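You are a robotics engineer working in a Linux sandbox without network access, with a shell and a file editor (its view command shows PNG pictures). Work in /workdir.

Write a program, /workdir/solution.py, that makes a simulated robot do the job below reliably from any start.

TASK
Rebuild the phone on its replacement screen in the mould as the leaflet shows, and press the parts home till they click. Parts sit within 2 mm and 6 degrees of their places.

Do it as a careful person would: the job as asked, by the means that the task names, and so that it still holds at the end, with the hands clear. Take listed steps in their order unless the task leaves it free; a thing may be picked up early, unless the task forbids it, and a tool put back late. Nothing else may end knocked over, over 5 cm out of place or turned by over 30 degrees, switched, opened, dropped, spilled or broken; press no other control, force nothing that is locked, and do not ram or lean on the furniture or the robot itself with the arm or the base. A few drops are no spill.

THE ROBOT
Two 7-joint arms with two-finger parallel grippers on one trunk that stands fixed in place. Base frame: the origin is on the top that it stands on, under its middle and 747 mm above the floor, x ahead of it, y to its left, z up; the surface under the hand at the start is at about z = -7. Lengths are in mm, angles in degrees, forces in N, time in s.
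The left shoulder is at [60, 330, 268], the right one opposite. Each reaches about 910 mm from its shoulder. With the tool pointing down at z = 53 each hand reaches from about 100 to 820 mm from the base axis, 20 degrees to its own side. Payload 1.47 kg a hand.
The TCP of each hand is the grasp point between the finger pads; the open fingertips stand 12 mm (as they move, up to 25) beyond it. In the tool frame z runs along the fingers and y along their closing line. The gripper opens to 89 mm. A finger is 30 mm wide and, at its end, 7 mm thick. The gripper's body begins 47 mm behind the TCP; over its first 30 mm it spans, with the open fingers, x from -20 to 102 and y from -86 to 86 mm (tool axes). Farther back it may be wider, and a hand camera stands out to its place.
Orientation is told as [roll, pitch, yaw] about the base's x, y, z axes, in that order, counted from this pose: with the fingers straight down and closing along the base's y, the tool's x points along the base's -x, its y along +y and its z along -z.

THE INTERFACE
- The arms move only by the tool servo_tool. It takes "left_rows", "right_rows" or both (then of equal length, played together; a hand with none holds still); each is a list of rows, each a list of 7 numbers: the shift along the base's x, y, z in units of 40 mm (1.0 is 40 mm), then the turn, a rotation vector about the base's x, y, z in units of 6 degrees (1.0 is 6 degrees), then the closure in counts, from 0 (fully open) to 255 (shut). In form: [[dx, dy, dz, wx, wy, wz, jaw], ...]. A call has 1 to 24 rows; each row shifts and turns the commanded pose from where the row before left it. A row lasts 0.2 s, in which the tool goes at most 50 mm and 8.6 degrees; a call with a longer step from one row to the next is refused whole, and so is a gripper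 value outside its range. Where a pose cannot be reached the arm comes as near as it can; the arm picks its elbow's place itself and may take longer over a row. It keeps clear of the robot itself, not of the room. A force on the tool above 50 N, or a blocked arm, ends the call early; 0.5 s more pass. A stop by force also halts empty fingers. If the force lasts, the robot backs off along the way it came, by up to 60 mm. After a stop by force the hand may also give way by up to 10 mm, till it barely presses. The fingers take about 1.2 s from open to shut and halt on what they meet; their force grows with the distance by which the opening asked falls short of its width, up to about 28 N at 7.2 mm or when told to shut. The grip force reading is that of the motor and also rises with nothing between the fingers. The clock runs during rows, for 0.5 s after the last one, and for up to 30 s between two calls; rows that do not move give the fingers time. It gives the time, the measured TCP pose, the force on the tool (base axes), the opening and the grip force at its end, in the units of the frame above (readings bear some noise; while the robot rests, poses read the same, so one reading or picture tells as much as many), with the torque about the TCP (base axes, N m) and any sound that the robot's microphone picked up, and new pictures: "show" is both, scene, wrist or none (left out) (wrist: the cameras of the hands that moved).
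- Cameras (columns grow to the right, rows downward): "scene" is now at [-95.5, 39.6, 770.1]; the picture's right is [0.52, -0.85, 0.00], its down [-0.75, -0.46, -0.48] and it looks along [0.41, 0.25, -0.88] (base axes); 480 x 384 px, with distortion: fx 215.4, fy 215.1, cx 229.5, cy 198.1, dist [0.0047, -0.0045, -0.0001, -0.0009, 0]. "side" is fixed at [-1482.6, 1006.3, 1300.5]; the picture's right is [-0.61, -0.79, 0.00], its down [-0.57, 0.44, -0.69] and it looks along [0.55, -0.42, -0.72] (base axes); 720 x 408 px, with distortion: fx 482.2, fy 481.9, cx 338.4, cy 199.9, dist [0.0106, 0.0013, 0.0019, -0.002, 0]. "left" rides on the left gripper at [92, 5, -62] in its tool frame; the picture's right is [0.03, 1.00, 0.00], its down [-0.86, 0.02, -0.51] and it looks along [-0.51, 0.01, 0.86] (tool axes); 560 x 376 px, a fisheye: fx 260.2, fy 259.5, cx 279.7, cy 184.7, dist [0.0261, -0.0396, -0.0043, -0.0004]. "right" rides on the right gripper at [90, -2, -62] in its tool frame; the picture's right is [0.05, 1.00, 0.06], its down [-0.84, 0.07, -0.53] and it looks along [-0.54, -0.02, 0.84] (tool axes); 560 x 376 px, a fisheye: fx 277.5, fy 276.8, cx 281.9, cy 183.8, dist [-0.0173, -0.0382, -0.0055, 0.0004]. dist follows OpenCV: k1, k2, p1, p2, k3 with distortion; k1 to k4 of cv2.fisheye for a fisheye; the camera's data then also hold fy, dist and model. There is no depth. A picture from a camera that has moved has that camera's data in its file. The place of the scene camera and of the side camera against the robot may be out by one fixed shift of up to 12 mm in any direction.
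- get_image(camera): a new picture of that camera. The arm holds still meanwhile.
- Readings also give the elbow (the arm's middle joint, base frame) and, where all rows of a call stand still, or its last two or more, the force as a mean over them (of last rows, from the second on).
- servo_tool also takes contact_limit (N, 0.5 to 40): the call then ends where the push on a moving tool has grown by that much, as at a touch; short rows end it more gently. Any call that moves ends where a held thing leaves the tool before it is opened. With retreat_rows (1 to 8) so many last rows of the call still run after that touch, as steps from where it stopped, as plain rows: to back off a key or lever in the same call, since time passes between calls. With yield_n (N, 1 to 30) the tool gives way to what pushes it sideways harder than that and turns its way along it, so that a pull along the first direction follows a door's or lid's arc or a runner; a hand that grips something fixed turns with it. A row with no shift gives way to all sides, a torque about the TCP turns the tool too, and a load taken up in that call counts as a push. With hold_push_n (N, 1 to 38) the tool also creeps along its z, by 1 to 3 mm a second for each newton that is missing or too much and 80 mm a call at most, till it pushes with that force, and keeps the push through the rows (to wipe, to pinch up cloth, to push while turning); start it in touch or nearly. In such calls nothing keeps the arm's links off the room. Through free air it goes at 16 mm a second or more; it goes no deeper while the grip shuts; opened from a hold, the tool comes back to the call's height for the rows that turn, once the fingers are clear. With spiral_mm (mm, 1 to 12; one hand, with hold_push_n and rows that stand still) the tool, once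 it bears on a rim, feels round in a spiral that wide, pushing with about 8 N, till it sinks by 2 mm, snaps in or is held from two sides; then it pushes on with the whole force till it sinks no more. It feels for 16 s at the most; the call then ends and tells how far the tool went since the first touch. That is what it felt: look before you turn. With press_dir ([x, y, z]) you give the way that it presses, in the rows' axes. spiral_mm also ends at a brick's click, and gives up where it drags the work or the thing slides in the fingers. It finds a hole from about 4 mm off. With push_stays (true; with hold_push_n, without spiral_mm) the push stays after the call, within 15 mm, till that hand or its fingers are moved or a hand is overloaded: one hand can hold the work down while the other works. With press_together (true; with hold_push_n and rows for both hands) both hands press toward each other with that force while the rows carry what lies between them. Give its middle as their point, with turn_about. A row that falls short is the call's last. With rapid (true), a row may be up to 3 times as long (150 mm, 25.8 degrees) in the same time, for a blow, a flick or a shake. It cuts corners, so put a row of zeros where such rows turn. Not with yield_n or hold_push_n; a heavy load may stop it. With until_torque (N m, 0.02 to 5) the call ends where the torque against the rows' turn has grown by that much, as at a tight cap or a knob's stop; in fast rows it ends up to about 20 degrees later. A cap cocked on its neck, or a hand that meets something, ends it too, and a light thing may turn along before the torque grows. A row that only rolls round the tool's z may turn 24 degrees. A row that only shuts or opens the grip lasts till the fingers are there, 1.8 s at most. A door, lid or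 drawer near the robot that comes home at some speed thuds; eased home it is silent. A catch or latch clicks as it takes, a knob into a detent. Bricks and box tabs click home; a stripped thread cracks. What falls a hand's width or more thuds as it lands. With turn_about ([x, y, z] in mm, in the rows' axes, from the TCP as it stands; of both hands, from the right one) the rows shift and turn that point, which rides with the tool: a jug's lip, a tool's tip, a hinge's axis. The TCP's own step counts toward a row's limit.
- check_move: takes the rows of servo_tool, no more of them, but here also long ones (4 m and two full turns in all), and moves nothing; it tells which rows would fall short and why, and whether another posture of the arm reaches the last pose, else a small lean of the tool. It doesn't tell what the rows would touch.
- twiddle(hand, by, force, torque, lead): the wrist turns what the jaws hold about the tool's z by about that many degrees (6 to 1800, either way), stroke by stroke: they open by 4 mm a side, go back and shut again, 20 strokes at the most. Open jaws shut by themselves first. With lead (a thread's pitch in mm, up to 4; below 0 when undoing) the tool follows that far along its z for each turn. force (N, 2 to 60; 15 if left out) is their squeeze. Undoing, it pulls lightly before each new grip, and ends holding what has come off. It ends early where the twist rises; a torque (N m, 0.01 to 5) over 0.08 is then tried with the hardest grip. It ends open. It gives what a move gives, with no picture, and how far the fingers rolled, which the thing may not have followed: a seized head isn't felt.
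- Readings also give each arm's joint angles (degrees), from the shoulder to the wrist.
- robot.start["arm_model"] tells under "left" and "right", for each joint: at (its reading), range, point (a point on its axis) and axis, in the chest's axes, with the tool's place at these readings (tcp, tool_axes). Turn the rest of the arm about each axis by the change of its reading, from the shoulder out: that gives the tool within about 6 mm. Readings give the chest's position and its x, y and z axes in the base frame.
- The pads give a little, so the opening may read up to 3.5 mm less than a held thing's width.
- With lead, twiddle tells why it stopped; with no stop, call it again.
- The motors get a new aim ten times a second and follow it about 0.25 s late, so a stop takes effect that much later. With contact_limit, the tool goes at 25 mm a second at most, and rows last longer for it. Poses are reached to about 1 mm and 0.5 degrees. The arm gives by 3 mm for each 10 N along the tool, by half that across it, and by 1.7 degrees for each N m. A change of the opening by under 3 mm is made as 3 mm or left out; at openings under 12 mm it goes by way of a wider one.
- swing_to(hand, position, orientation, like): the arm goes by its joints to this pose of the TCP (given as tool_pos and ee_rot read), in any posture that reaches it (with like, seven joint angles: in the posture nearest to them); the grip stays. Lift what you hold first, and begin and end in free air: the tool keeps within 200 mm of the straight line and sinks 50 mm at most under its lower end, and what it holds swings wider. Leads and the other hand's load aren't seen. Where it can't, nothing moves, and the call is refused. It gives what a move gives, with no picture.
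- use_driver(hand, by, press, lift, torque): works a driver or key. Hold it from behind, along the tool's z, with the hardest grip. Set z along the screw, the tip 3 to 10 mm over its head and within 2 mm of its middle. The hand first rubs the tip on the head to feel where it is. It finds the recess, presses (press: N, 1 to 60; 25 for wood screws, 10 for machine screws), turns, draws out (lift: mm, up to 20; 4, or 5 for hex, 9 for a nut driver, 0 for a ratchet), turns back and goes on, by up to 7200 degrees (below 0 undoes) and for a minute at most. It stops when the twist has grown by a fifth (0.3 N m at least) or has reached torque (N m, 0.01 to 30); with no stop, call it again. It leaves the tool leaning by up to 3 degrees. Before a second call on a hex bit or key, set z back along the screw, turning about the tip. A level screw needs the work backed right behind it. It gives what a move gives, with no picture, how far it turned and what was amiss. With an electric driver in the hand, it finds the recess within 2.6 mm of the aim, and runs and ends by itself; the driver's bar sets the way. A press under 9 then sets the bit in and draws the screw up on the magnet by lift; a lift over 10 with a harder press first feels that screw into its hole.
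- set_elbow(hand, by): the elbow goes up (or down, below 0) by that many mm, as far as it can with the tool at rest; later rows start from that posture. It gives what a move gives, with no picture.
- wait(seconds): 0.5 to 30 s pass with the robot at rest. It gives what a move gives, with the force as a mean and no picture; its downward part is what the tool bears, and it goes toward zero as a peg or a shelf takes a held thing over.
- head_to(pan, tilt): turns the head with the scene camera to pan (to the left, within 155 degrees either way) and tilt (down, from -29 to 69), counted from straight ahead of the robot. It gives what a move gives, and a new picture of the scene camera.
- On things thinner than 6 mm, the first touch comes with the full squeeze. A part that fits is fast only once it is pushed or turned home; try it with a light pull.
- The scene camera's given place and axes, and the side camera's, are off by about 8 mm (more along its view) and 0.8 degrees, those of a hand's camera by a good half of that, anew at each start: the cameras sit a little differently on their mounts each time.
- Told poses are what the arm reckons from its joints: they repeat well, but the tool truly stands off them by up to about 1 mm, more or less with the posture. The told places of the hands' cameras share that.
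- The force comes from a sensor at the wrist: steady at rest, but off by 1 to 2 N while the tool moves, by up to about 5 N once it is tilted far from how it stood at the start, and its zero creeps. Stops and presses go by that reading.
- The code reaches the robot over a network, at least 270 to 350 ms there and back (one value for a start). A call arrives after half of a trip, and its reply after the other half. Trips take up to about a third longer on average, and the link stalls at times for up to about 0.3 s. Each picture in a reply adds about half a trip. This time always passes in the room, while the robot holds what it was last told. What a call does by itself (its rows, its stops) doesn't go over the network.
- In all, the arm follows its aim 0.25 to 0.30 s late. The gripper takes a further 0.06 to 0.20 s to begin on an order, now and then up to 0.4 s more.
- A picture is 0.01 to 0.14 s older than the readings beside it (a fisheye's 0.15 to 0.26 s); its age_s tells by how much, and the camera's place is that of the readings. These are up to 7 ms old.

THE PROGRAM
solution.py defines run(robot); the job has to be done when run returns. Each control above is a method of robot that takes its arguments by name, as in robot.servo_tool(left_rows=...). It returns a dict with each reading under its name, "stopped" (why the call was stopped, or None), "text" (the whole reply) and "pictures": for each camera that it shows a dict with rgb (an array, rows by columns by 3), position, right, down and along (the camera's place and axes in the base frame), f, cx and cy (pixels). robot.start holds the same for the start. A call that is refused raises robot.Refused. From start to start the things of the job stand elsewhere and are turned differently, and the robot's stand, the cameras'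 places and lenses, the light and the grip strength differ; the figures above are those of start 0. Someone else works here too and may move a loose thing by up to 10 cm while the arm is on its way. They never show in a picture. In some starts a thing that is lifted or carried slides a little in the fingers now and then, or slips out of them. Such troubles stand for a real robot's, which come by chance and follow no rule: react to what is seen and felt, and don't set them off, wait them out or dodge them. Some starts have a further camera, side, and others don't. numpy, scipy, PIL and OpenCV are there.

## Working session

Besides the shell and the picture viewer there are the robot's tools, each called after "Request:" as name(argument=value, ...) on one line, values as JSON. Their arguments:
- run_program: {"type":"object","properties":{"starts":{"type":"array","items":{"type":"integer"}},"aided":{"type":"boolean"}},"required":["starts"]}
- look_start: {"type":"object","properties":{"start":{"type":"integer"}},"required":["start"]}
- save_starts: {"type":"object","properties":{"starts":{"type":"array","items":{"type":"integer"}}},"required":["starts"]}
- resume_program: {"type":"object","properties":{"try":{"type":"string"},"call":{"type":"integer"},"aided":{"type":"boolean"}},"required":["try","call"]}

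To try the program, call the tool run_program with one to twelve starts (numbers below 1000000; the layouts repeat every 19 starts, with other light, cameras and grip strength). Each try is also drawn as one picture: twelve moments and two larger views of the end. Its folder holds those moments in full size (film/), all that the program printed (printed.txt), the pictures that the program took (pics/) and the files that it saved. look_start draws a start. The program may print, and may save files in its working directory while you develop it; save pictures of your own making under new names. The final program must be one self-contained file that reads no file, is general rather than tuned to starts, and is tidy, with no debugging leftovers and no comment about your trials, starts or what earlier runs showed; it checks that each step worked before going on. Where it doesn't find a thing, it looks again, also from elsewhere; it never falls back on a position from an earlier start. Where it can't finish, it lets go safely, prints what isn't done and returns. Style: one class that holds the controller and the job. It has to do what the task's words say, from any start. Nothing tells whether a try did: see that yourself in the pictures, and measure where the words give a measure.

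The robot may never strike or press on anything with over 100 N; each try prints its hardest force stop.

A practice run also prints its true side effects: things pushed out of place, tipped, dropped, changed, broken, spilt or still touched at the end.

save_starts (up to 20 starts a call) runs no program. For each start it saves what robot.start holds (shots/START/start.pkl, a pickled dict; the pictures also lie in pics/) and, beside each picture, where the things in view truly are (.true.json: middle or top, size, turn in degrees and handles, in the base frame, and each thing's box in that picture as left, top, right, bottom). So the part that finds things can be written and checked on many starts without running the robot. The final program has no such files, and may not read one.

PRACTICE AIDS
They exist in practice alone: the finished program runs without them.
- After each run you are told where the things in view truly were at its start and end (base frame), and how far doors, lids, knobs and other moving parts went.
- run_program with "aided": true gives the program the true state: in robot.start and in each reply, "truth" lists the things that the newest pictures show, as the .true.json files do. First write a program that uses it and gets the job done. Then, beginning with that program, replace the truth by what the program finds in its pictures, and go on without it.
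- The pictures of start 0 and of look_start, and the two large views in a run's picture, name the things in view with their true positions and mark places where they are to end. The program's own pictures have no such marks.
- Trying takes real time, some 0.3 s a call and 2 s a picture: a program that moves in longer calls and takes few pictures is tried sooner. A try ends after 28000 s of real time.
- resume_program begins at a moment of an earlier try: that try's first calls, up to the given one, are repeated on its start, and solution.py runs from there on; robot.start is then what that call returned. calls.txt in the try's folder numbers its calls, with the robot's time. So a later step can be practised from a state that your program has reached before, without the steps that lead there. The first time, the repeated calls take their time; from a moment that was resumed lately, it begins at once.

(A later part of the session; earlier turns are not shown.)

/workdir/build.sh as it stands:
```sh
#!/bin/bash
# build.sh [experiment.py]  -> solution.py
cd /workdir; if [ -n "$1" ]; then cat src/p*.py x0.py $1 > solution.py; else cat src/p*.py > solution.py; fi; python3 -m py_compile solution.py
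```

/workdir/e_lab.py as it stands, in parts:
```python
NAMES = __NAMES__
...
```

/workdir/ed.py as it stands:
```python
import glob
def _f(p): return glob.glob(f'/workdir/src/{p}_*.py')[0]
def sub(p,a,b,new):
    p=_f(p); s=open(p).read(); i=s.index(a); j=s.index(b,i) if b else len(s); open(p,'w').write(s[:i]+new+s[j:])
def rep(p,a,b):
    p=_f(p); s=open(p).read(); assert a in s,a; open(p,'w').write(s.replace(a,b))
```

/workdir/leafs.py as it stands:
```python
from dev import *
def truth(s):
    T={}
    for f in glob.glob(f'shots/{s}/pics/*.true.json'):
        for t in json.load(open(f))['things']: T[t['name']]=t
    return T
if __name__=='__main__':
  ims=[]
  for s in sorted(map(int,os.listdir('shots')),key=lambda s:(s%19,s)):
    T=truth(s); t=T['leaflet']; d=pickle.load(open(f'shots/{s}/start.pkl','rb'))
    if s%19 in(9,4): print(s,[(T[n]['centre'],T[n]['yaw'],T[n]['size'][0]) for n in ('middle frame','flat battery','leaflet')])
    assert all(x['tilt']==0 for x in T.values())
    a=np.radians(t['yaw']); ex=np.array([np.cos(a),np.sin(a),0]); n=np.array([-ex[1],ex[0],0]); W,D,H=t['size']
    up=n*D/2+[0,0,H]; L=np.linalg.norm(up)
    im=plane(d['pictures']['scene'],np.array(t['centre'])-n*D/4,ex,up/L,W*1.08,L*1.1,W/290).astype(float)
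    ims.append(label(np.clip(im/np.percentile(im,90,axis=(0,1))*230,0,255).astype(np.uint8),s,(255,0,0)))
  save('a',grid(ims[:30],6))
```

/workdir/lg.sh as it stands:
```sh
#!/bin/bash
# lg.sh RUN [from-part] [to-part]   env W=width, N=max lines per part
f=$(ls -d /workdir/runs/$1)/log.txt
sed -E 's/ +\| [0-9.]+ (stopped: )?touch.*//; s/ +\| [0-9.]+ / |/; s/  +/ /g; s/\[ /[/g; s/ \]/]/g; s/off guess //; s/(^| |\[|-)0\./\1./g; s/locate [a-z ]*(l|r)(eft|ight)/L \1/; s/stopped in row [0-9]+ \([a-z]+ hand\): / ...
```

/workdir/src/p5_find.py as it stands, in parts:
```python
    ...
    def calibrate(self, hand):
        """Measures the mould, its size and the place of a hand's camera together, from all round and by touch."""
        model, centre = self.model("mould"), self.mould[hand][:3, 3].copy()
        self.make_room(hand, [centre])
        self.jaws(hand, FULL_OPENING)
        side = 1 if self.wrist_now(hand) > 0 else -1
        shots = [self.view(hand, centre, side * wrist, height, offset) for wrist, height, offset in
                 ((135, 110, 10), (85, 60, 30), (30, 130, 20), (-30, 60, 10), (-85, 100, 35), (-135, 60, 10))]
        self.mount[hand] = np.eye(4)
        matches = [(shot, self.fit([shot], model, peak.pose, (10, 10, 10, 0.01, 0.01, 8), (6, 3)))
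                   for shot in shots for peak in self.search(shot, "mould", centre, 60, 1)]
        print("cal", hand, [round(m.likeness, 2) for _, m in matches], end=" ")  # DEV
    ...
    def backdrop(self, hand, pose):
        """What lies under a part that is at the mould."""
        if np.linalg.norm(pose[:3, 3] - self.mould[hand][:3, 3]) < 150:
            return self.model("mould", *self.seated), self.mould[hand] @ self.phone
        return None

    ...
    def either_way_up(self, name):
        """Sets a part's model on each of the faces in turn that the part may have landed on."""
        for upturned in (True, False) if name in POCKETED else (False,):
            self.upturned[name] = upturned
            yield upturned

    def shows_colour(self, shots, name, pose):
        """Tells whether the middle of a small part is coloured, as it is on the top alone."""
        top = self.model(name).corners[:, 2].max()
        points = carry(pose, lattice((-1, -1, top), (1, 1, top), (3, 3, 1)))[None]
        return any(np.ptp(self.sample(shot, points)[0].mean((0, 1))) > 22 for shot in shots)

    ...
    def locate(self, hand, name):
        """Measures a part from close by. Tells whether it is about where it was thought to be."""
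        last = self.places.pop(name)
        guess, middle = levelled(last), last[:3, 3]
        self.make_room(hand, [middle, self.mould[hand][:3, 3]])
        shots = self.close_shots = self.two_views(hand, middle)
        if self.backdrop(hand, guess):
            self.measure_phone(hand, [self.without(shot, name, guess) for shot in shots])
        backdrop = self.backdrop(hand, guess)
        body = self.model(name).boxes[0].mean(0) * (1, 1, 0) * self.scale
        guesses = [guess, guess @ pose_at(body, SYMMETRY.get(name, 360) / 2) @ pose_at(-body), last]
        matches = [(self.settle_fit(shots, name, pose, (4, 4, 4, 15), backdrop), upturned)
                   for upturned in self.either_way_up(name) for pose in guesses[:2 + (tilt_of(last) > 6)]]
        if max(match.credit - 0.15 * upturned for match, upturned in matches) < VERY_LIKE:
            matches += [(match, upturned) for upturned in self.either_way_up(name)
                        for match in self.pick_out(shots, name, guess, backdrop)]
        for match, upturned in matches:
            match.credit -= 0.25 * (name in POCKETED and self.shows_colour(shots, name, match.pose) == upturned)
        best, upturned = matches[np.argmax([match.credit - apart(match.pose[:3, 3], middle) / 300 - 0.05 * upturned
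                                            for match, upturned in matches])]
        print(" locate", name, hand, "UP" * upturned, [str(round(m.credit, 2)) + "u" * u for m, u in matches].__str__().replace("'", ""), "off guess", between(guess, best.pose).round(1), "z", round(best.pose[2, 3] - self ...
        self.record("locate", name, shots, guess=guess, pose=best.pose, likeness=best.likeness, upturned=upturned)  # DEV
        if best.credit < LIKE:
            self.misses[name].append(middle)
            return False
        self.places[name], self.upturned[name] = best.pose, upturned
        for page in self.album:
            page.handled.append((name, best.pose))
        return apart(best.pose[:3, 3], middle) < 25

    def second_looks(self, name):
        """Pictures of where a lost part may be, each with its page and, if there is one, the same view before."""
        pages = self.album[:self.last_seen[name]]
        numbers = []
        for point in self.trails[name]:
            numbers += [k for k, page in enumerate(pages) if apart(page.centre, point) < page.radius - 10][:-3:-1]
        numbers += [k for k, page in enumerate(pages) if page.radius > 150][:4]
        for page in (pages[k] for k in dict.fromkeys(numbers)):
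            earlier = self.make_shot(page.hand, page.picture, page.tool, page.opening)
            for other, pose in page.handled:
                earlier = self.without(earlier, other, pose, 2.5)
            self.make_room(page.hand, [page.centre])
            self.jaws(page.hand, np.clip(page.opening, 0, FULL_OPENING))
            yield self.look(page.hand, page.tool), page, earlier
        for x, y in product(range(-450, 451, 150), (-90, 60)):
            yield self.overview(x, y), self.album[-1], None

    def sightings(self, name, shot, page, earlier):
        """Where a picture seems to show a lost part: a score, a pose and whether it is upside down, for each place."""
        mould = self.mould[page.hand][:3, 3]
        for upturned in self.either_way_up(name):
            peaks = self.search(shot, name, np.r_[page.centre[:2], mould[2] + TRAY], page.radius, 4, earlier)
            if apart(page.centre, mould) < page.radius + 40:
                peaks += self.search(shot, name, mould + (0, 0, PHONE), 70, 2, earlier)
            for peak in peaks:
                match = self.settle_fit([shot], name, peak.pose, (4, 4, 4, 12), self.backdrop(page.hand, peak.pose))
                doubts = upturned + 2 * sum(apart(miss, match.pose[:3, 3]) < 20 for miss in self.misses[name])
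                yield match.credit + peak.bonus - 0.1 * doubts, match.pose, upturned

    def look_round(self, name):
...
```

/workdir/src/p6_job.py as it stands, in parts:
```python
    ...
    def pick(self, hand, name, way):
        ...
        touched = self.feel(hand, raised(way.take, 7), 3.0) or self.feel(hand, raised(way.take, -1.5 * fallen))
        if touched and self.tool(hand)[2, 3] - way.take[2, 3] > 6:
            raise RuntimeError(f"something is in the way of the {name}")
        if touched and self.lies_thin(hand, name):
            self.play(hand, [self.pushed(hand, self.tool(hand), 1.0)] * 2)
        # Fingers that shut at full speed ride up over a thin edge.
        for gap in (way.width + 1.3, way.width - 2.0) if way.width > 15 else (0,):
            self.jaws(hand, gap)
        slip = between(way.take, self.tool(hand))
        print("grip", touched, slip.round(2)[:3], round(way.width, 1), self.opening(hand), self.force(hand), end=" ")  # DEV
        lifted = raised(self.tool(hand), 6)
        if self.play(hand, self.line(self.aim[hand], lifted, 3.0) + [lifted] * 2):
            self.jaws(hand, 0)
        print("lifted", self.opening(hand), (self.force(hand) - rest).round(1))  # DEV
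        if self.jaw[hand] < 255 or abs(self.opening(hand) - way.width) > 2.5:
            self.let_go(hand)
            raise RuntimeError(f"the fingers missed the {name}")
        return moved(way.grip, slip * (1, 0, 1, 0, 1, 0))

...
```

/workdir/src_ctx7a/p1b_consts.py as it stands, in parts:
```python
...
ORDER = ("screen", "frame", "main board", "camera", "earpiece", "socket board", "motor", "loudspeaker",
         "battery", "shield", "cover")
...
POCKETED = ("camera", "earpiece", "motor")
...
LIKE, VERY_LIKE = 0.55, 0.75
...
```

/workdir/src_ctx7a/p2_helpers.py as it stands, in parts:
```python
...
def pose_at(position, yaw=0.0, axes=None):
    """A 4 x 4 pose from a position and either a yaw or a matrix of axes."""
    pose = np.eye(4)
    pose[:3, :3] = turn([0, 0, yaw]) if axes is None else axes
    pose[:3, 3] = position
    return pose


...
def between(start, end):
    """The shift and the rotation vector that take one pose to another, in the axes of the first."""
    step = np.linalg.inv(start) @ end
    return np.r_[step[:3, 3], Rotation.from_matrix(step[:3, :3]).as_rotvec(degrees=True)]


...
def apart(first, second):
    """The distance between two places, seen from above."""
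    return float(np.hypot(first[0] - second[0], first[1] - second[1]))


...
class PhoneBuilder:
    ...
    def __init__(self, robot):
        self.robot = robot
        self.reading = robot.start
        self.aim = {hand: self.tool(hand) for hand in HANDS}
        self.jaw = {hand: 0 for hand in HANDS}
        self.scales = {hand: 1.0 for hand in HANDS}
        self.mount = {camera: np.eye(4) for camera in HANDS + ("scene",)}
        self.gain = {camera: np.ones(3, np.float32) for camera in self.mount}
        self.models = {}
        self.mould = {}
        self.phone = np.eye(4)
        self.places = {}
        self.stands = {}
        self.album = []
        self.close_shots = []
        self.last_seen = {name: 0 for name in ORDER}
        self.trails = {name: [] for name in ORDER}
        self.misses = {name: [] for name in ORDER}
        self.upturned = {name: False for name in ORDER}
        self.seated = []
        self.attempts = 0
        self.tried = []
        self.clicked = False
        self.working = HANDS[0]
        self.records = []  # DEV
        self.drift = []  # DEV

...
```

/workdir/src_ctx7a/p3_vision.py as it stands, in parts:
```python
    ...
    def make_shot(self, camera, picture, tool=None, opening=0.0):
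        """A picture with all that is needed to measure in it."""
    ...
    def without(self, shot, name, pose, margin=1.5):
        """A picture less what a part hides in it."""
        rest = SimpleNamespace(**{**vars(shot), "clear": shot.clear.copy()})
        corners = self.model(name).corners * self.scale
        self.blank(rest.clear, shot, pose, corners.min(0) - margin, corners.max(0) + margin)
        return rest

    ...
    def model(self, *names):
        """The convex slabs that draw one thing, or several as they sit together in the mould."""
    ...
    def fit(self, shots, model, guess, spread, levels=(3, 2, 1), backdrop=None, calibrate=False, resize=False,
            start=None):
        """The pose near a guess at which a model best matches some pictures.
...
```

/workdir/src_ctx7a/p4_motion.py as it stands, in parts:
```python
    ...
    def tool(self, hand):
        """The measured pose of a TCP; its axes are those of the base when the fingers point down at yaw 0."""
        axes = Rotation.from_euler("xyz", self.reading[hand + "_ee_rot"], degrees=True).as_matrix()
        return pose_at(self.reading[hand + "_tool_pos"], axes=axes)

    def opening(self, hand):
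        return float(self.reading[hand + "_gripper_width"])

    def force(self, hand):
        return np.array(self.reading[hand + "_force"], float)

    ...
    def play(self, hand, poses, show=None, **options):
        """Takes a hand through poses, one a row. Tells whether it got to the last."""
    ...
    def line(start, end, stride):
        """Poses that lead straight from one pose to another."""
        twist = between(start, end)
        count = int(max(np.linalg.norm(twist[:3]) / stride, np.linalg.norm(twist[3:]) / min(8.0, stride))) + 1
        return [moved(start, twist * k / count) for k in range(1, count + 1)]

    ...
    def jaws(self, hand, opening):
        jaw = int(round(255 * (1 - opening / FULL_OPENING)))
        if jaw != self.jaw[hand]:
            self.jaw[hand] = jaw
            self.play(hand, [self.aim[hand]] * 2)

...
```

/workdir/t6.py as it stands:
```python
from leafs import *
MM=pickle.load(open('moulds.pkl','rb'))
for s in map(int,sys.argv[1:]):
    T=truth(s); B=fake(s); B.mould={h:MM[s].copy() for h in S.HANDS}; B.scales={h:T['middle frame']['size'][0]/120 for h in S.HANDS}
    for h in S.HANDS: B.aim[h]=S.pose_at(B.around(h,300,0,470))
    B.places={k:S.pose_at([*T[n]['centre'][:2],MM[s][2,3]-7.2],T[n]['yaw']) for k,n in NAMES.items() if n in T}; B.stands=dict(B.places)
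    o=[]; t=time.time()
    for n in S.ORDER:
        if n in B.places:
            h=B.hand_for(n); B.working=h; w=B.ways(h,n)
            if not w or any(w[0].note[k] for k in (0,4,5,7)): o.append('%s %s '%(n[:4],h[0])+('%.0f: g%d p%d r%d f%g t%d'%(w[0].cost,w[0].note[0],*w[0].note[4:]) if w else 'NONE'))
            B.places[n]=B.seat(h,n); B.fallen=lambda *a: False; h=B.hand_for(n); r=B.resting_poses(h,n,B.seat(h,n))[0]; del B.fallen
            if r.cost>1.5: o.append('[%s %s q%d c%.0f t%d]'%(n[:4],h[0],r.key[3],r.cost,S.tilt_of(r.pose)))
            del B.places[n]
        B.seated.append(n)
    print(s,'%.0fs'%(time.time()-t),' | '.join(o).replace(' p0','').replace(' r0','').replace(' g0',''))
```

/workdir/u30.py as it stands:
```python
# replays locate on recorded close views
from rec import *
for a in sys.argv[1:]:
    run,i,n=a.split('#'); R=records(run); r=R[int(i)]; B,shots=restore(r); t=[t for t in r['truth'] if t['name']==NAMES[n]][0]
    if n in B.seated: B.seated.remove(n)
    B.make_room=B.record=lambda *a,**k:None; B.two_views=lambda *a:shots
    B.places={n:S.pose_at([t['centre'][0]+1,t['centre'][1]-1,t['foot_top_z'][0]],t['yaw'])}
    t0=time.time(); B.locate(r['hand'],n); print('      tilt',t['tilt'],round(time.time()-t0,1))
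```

```bash
cd /workdir && for s in 21 28 22 29; do echo "-- $s"; W=250 ./lg.sh 041_start$s | python3 -c "
import sys,re
s=' '.join(sys.stdin.read().split('\n'))
for m in re.finditer(r'z (\S+) +way \w+ (\(\S+\)).*?grip (\w+) (\[.*?\]) (\S+) (\S+) (\[.*?\]).*?lifted (\S+)',s):
    if float(m.group(5))>16: print(*m.groups())
"; done; W=200 ./lg.sh 041_start22 | grep -B12 -m1 "forearm"
```

```text
-- 21
-6.34 (1,0,0,0,0,0,1.7,0) False [.31 .14 .] 17.1 24.1 [-1.4 -.4 .5] 13.6
-6.4 (0,180,0,0,0,0,1.7,0) False [-.11 .87 .01] 34.7 34.6 [-.1 -.2 .4] 34.6
-.46 (1,0,0,0,12,0,.0,12) True [-.65 -.28 .73] 17.1 16.4 [-.7 -1.2 2.9] 16.4
-21.64 (0,180,0,0,-12,0,.0,12) True [-.46 .94 1.15] 34.7 33.6 [-.9 -.8 4.7] 33.6
-21.67 (1,0,0,0,12,0,.0,12) True [.13 .43 .79] 17.1 16.4 [-.8 .6 4.2] 16.4
-21.27 (0,180,0,0,-12,0,.0,12) False [-.27 .12 .86] 34.7 33.6 [.1 -.1 3.7] 33.6
-22.11 (1,0,0,0,12,0,.0,12) True [-.18 .14 1.34] 17.1 16.4 [-.9 1.2 3.5] 16.4
-- 28
-14.99 (1,180,9,30,0,0,.0,0) False [-.41 -.66 -.83] 16.9 17.3 [-.9 3.9 1.9] 17.3
-.59 (0,180,0,0,-12,0,.1,12) False [-.02 .19 -1.03] 34.1 41.3 [.7 1.2 .5] 41.3
-.46 (1,0,0,0,12,0,.0,12) True [.08 -.34 .73] 16.9 24.8 [-.6 .3 3.4] 6.5
-.45 (0,180,0,0,-12,0,.0,12) True [.08 .49 .91] 16.9 15.9 [. .4 3.6] 15.9
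-.12 (0,180,0,0,-12,0,.0,12) True [-.07 -1.14 .92] 34.1 33.2 [-.5 .6 1.2] 33.2
-21.6 (1,0,0,0,12,0,.0,12) True [-.4 -.36 .71] 16.9 15.9 [.1 .8 3.7] 15.9
-- 22
-22.27 (1,0,0,150,0,0,.0,0) False [-.22 .63 1.01] 17.7 18.0 [.4 1.2 .5] 18.0
-.08 (0,0,0,0,12,0,.1,12) True [-.49 -1.61 -.27] 35.8 41.2 [-4.7 3.2 10.2] 34.8
-.31 (1,0,0,0,-12,0,.0,12) True [-.15 -.91 .78] 17.7 16.8 [-.8 .2 .8] 16.8
-22.18 (0,0,0,0,12,0,.0,12) True [-.32 -.55 .81] 35.8 34.8 [-1.2 -.8 5.] 34.0
-21.84 (1,0,0,0,-12,0,.0,12) True [.01 .4 .46] 17.7 16.8 [-.7 -.5 3.5] 16.8
-22.13 (0,0,0,0,12,0,.0,12) True [-.19 .1 1.04] 17.7 16.8 [-1.1 -.8 3.2] 16.8
-- 29
-5.36 (0,0,0,0,-18,0,3.8,18) False [-.13 -.18 .05] 34.3 34.6 [-1.1 .7 1.3] 34.6
-.26 (1,0,0,0,12,0,.0,12) True [.52 .12 .95] 16.9 16.0 [.3 1. 5.3] 16.0
-21.03 (0,0,0,0,12,0,.0,12) True [-.78 -.14 4.07] 34.3 32.6 [1.7 .7 .8] .0
-21.53 (1,0,0,0,12,0,.0,12) True [.49 .46 1.07] 16.9 16.3 [-.1 -.7 3.4] 15.4
-21.11 (0,180,0,0,-12,0,.0,12) True [.79 -.09 .36] 16.9 16.3 [1.5 . 3.8] 14.4
 L l [.13u,.09u,.89,.89] [1.6 -.1 -.6 . -. -14.3] z -7.86
 way left (0,180,0,0,0,0,.0,0) .0 risk .0 r 328 240
 ll .59 1.0 [-.25 .07 -.] grip False [-.49 .22 -.89] 10.8 11.2 [.2 .1 .2] lifted 11.2 [.1 .1 .2]
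 held .67 .7 [-1.32 .03 .02 -. -. -.02] put 1 False [.2 .12 .01] fall 19.7
TUMBLE camera 1.0 2.4 closing -90 False 0 -> ([-50.0,-63.0],[-21.0,-10.0],-22.0,90)
 L l [.24u,.03u,.11,-.17,-.15u,.18u,-.15u,.26u,.24,.2] [.1 -3.8 7.7 -. . 96.1] z -13.71
 sighting 2 .99 [348. 187. 7.] UP
 L l UP [-.14u,-.2u,-.31,-.29,.07u,.31u,.29u,-.21u] [10.2 9.7 4. . -. -13.7] z -7.84
 sighting 7 .93 [42. -259. 6.] UP
 |right hand out of reach,approached as far as the arm can: row 10 (row 10: the arm would meet the robot's body; short by 5.0 mm and 4.0 degrees)
 L r UP [.27u,.18u,-.34,-.39,.73u,.65u,.48u,.39u,.06,.06,.13,.0] [1.9 -3.8 -7.2 18.1 1.9 1.7] z -21.26
 |right hand out of reach,approached as far as the arm can: row 1 (row 1: the arm would meet the robot's body; short by 12.0 mm and 7.0 degrees)
 |the right forearm leant on something,up to 44 N
```

```bash
cd /workdir && W=170 ./lg.sh 041_start23 | grep -B6 "TUMBLE motor 4"; W=170 ./lg.sh 041_start28 | grep -B4 "missed the camera" | grep -v "^ way\|^--"; python3 - <<'EOF'
import re,glob,numpy as np
v=[]
for f in glob.glob('/workdir/runs/04[01]*/log.txt'):
    for m in re.finditer(r'lifted (\S+) \[(.*?)\]',open(f).read()): v.append([float(m.group(1))]+[float(x) for x in m.group(2).split()])
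v=np.array(v); print(len(v), np.percentile(v[:,3],[0,1,2,3,5,10,50,90,100]).round(2)); print(v[np.abs(v[:,1:]).max(1)>0.9])
EOF
```

```text
swing refused it found no way there; nothing moved
 sighting 10 .78 [356. -380. 1.] UP
 L r UP [.65u,.65u,-.56,-.56,.67u,-.01u,.67u,.01u] [1.5 -1.2 3.9 . -. -1.6] z -11.5
 way right (0,180,0,210,0,0,.0,0) .0 risk .0 r 306 291
 ll .63 1.0 [-.04 -.29 .] grip False [-.73 .24 .19] 9.8 8.4 [.1 -.5 -.6] lifted 8.4 [-.4 1.5 -2.8]
 held .73 .66 [-. 1.79 -.05 . -. -.] put 0 True [-1.35 1.01 23.52] fall .0
TUMBLE motor 4 1.2 closing 1 True 90 -> ([50.0,-74.0],[-23.0,-11.0],95.0,90)
 ll .26 1.0 [.13 -. .] EXC RuntimeError('the camera is no longer seen where it was')
 L r UP [.76u,.43u,-.19,-.24,.67u,.76u,.71u,.7u,-.22,-.19] [-.1 -.7 -.1 . -. .7] z -8.8
 ll .32 1.0 [-.02 .08 -.] grip True [.07 -.96 4.88] 10.3 .0 [. -.1 .] lifted .0 [-.3 .2 -.1]
EXC RuntimeError('the fingers missed the camera')
 L r UP [.76u,.4u,-.2,-.24,.71u,.68u,.65u,.7u,-.2,-.2,-.2] [-.2 -.4 .5 . -. -.1] z -8.3
 ll .62 1.0 [.15 -. -.] grip True [.03 -.35 4.01] 10.3 .0 [.1 . .4] lifted .0 [-.3 . -.2]
EXC RuntimeError('the fingers missed the camera')
184 [-14.6   -1.06  -0.63  -0.6   -0.5   -0.4   -0.2    0.17   0.4 ]
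[[  8.4  -0.4   1.5  -2.8]
 [  0.    1.   -0.2  -0.5]
 [ 41.3   4.3  -6.2 -14.6]]
```

```bash
cd /workdir && cat u33.py; cat > /tmp/e2.py <<'EOF'
import sys; sys.path.insert(0,'/workdir')
from ed import *
rep('p6','''        if self.play(hand, self.line(self.aim[hand], lifted, 3.0) + [lifted] * 2):
            self.jaws(hand, 0)
''','''        if self.play(hand, self.line(self.aim[hand], lifted, 3.0) + [lifted] * 2) and self.force(hand)[2] > rest[2] - 1.8:
            self.jaws(hand, 0)
''')
rep('p6','''        if self.jaw[hand] < 255 or abs(self.opening(hand) - way.width) > 2.5:
''','''        if self.jaw[hand] < 255 or self.force(hand)[2] < rest[2] - 1.8 or abs(self.opening(hand) - way.width) > 2.5:
''')
rep('p5','''            earlier = self.make_shot(page.hand, page.picture, page.tool, page.opening)
            for other, pose in page.handled:
                earlier = self.without(earlier, other, pose, 2.5)
            self.make_room''','''            self.make_room''')
rep('p5','''page.tool), page, earlier
''','''page.tool), page, self.old_shot(page)
''')
rep('p5','''    def second_looks(self''','''    def old_shot(self, page):
        """The picture on a page of the album, less the parts that have been handled since."""
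        shot = self.make_shot(page.hand, page.picture, page.tool, page.opening)
        for name, pose in page.handled:
            shot = self.without(shot, name, pose, 2.5)
        return shot

    def suspicion(self, hand, name, match, earlier=None):
        """What speaks against a match for a lost part: that it is a bare pedestal, or was there before the loss."""
        middle = match.pose[:3, 3]
        pages = [page for page in self.album[:self.last_seen[name]] if apart(page.centre, middle) < page.radius]
        against = 0.4 * (self.upturned[name] and any(apart(stand[:3, 3], middle) < 8 for stand in self.stands.values()))
        if earlier or pages:
            before = self.fit([earlier or self.old_shot(pages[-1])], self.model(name), match.pose,
                              (2, 2, 0.01, 0.01, 0.01, 3), (2, 1), self.backdrop(hand, match.pose))
            against += max(before.likeness * np.sqrt(before.visible) - match.likeness + 0.35, 0)
        return against

    def second_looks(self''')
rep('p5','''                yield match.credit + peak.bonus - 0.1 * doubts, match.pose, upturned
''','''                astray = min((apart(point, match.pose[:3, 3]) for point in self.trails[name]), default=0)
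                score = match.credit + peak.bonus - 0.1 * doubts - min(astray / 1000, 0.2)
                if score > 0.3:
                    yield score - self.suspicion(page.hand, name, match, earlier) * self.carried[name], match.pose, upturned
''')
rep('p5','''            match.credit -= 0.25 * (name in POCKETED and self.shows_colour(shots, name, match.pose) == upturned)
''','''            if name in POCKETED and match.credit > LIKE:
                self.upturned[name] = upturned
                match.credit -= 0.25 * (self.shows_colour(shots, name, match.pose) == upturned)
                match.credit -= upturned and self.suspicion(hand, name, match)
''')
rep('p5','''(True, False) if name in POCKETED else''','''(True, False) if name in POCKETED and self.carried[name] else''')
rep('p2','''        self.seated = []
''','''        self.carried = {name: False for name in ORDER}
        self.seated = []
''')
rep('p6','''        slip = between(way.take, self.tool(hand))
''','''        slip, self.carried[name] = between(way.take, self.tool(hand)), True
''')
EOF
python3 /tmp/e2.py; ./build.sh
```

```text
# replays sightings on 'again' records whose page covers the true place
from rec import *
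for run in sys.argv[2:]:
    R=records(run); cnt={}
    for i,r in enumerate(R):
        n=r['name']
        if r['tag']!='again' or len(r['shots'])<2 or (sys.argv[1]!='all' and n not in sys.argv[1]): continue
        t=[t for t in r['truth'] if t['name']==NAMES[n]]
        if not t or S.apart(t[0]['centre'],r['centre'])>r['radius']-3: continue
        t=t[0]; k=(n,round(r['radius']),*np.round(r['centre'][:2]),r['hand'])
        if k in cnt or sum(x[0]==n for x in cnt)>2: continue
        cnt[k]=1; B,(s,e)=restore(r)
        for o,P in r.get('handled',[(x['name'],x['pose']) for x in R[:i] if x['tag']=='locate' and x['likeness']>.75]): e=B.without(e,o,P,2.5)
        page=types.SimpleNamespace(hand=r['hand'],centre=r['centre'],radius=r['radius'])
        t0=time.time(); A=list(B.sightings(n,s,page,e))
        f=lambda ok:max([(round(float(a[0]),2),'u'*a[2]) for a in A if (S.apart(a[1][:3,3],t['centre'])<12)==ok],default=None)
        print(run[4:],i,n,'r%d'%r['radius'],'tilt',t['tilt'],'true',f(True),'false',f(False),'%.0fs'%(time.time()-t0))
```

```bash
cd /workdir && python3 - <<'EOF'
s=open('u33.py').read()
s=s.replace("        t0=time.time(); A=","""        B.carried[n]=True; T={t['name']:t for x in R[:6] for t in x['truth']}; B.stands={k:S.pose_at(T[v]['centre']) for k,v in NAMES.items() if v in T}
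        t0=time.time(); A=""").replace("sum(x[0]==n for x in cnt)>2","sum(x[0]==n for x in cnt)>1")
s=s.replace("if not t or S.apart(t[0]['centre'],r['centre'])>r['radius']-3: continue","if not t or (S.apart(t[0]['centre'],r['centre'])>r['radius']-3)!=bool(os.environ.get('NEG')): continue")
open('u33.py','w').write(s)
EOF
(python3 u33.py all 038_start21 038_start28 038_start32 038_start37 > /tmp/a.txt 2>&1 &) ; NEG=1 timeout 500 python3 u33.py all 041_start21 041_start28 041_start22 041_start23 041_start29; sleep 30; cat /tmp/a.txt
```

```text
start21 21 camera r164 tilt 90 true None false (0.35, '') 1s
start21 23 camera r164 tilt 90 true None false (0.95, '') 2s
start28 10 camera r87 tilt 90 true None false (0.03, 'u') 1s
start28 12 camera r164 tilt 90 true None false (0.36, 'u') 1s
start22 12 camera r164 tilt 90 true (0.78, 'u') false (0.63, 'u') 2s
start22 17 camera r83 tilt 90 true None false (0.29, '') 1s
start23 17 camera r83 tilt 90 true None false (0.44, 'u') 1s
start23 19 camera r164 tilt 90 true None false (0.2, 'u') 1s
start23 76 motor r164 tilt 90 true (0.8, 'u') false (0.38, '') 1s
start23 79 motor r83 tilt 90 true None false (0.59, 'u') 0s
start23 114 socket board r164 tilt 7 true None false None 4s
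start23 115 socket board r164 tilt 7 true None false (0.38, '') 5s
start29 43 motor r164 tilt 90 true (0.79, 'u') false (0.71, 'u') 1s
start29 56 socket board r164 tilt 0 true None false (0.13, '') 4s
start29 57 socket board r164 tilt 0 true None false None 5s
```

```bash
sleep 45; cat /tmp/a.txt | sed 's/start//; s/tilt /t/; s/[(),'"'"']//g'
```

```text
21 9 screen r115 t11 true None false 0.01  4s
21 10 screen r164 t11 true 1.19  false 0.27  2s
21 23 main board r83 t5 true 0.92  false None 3s
21 36 earpiece r164 t180 true 0.51  false 0.26  3s
21 41 earpiece r83 t180 true None false 0.43  2s
21 202 socket board r83 t0 true 1.16  false 0.41  2s
21 225 socket board r164 t0 true 0.92  false None 5s
21 256 motor r164 t20 true 0.75  false 0.83  1s
21 264 loudspeaker r83 t36 true 1.24  false 0.68  2s
21 267 loudspeaker r83 t7 true 0.87  false 0.34  4s
21 288 battery r83 t3 true 1.15  false 0.35  2s
28 8 screen r164 t16 true 1.13  false None 2s
28 27 camera r164 t180 true 1.13 u false 0.6  1s
28 278 earpiece r83 t125 true None false None 1s
28 303 earpiece r164 t125 true 0.56 u false 0.71 u 2s
28 402 motor r83 t180 true 1.16 u false -0.02 u 0s
28 417 motor r164 t180 true 1.19 u false 0.55 u 0s
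28 462 loudspeaker r83 t21 true 1.17  false 0.85  4s
28 470 battery r164 t12 true 0.96  false 0.4  3s
28 471 battery r164 t12 true 0.88  false 0.3  3s
28 582 cover r164 t9 true 1.02  false 0.58  1s
32 9 screen r115 t22 true None false 1.12  3s
32 13 screen r164 t22 true 1.23  false 0.6  2s
32 21 frame r83 t0 true 0.95  false None 2s
32 35 camera r164 t180 true None false 1.03  1s
32 38 camera r83 t180 true 0.41 u false 0.2 u 1s
32 91 motor r83 t0 true 1.19  false 0.64 u 0s
32 100 loudspeaker r83 t0 true 0.86  false 0.65  3s
32 119 shield r83 t0 true 1.21  false 0.49  1s
32 218 cover r83 t0 true None false 0.57  2s
32 220 cover r83 t0 true None false 0.42  1s
37 8 screen r164 t0 true 1.04  false None 1s
37 18 frame r164 t30 true 1.22  false 0.1  2s
37 26 main board r83 t25 true 0.82  false None 1s
37 28 main board r164 t25 true 0.98  false None 3s
37 89 socket board r164 t1 true 1.23  false 0.72  5s
37 110 socket board r136 t29 true 0.8  false 0.62  4s
37 138 motor r83 t0 true 1.01  false 0.74 u 0s
37 149 loudspeaker r83 t78 true None false 0.85  3s
37 262 battery r164 t13 true 0.73  false 0.84  3s
37 273 battery r164 t13 true 1.0  false 0.88  3s
37 415 shield r164 t54 true 0.9  false 1.22  4s
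37 491 cover r83 t6 true 0.49  false None 0s
```

```bash
cd /workdir && ./build.sh && python3 t6.py 2 && python3 u30.py "040_start28#9#camera"
```

```text
2 3s 
 locate camera right  [0.45, 0.2, 0.45] off guess [  1.4   0.6   1.8  -0.   -0.  -91.1] z -18.96
      tilt 180 0.5
```

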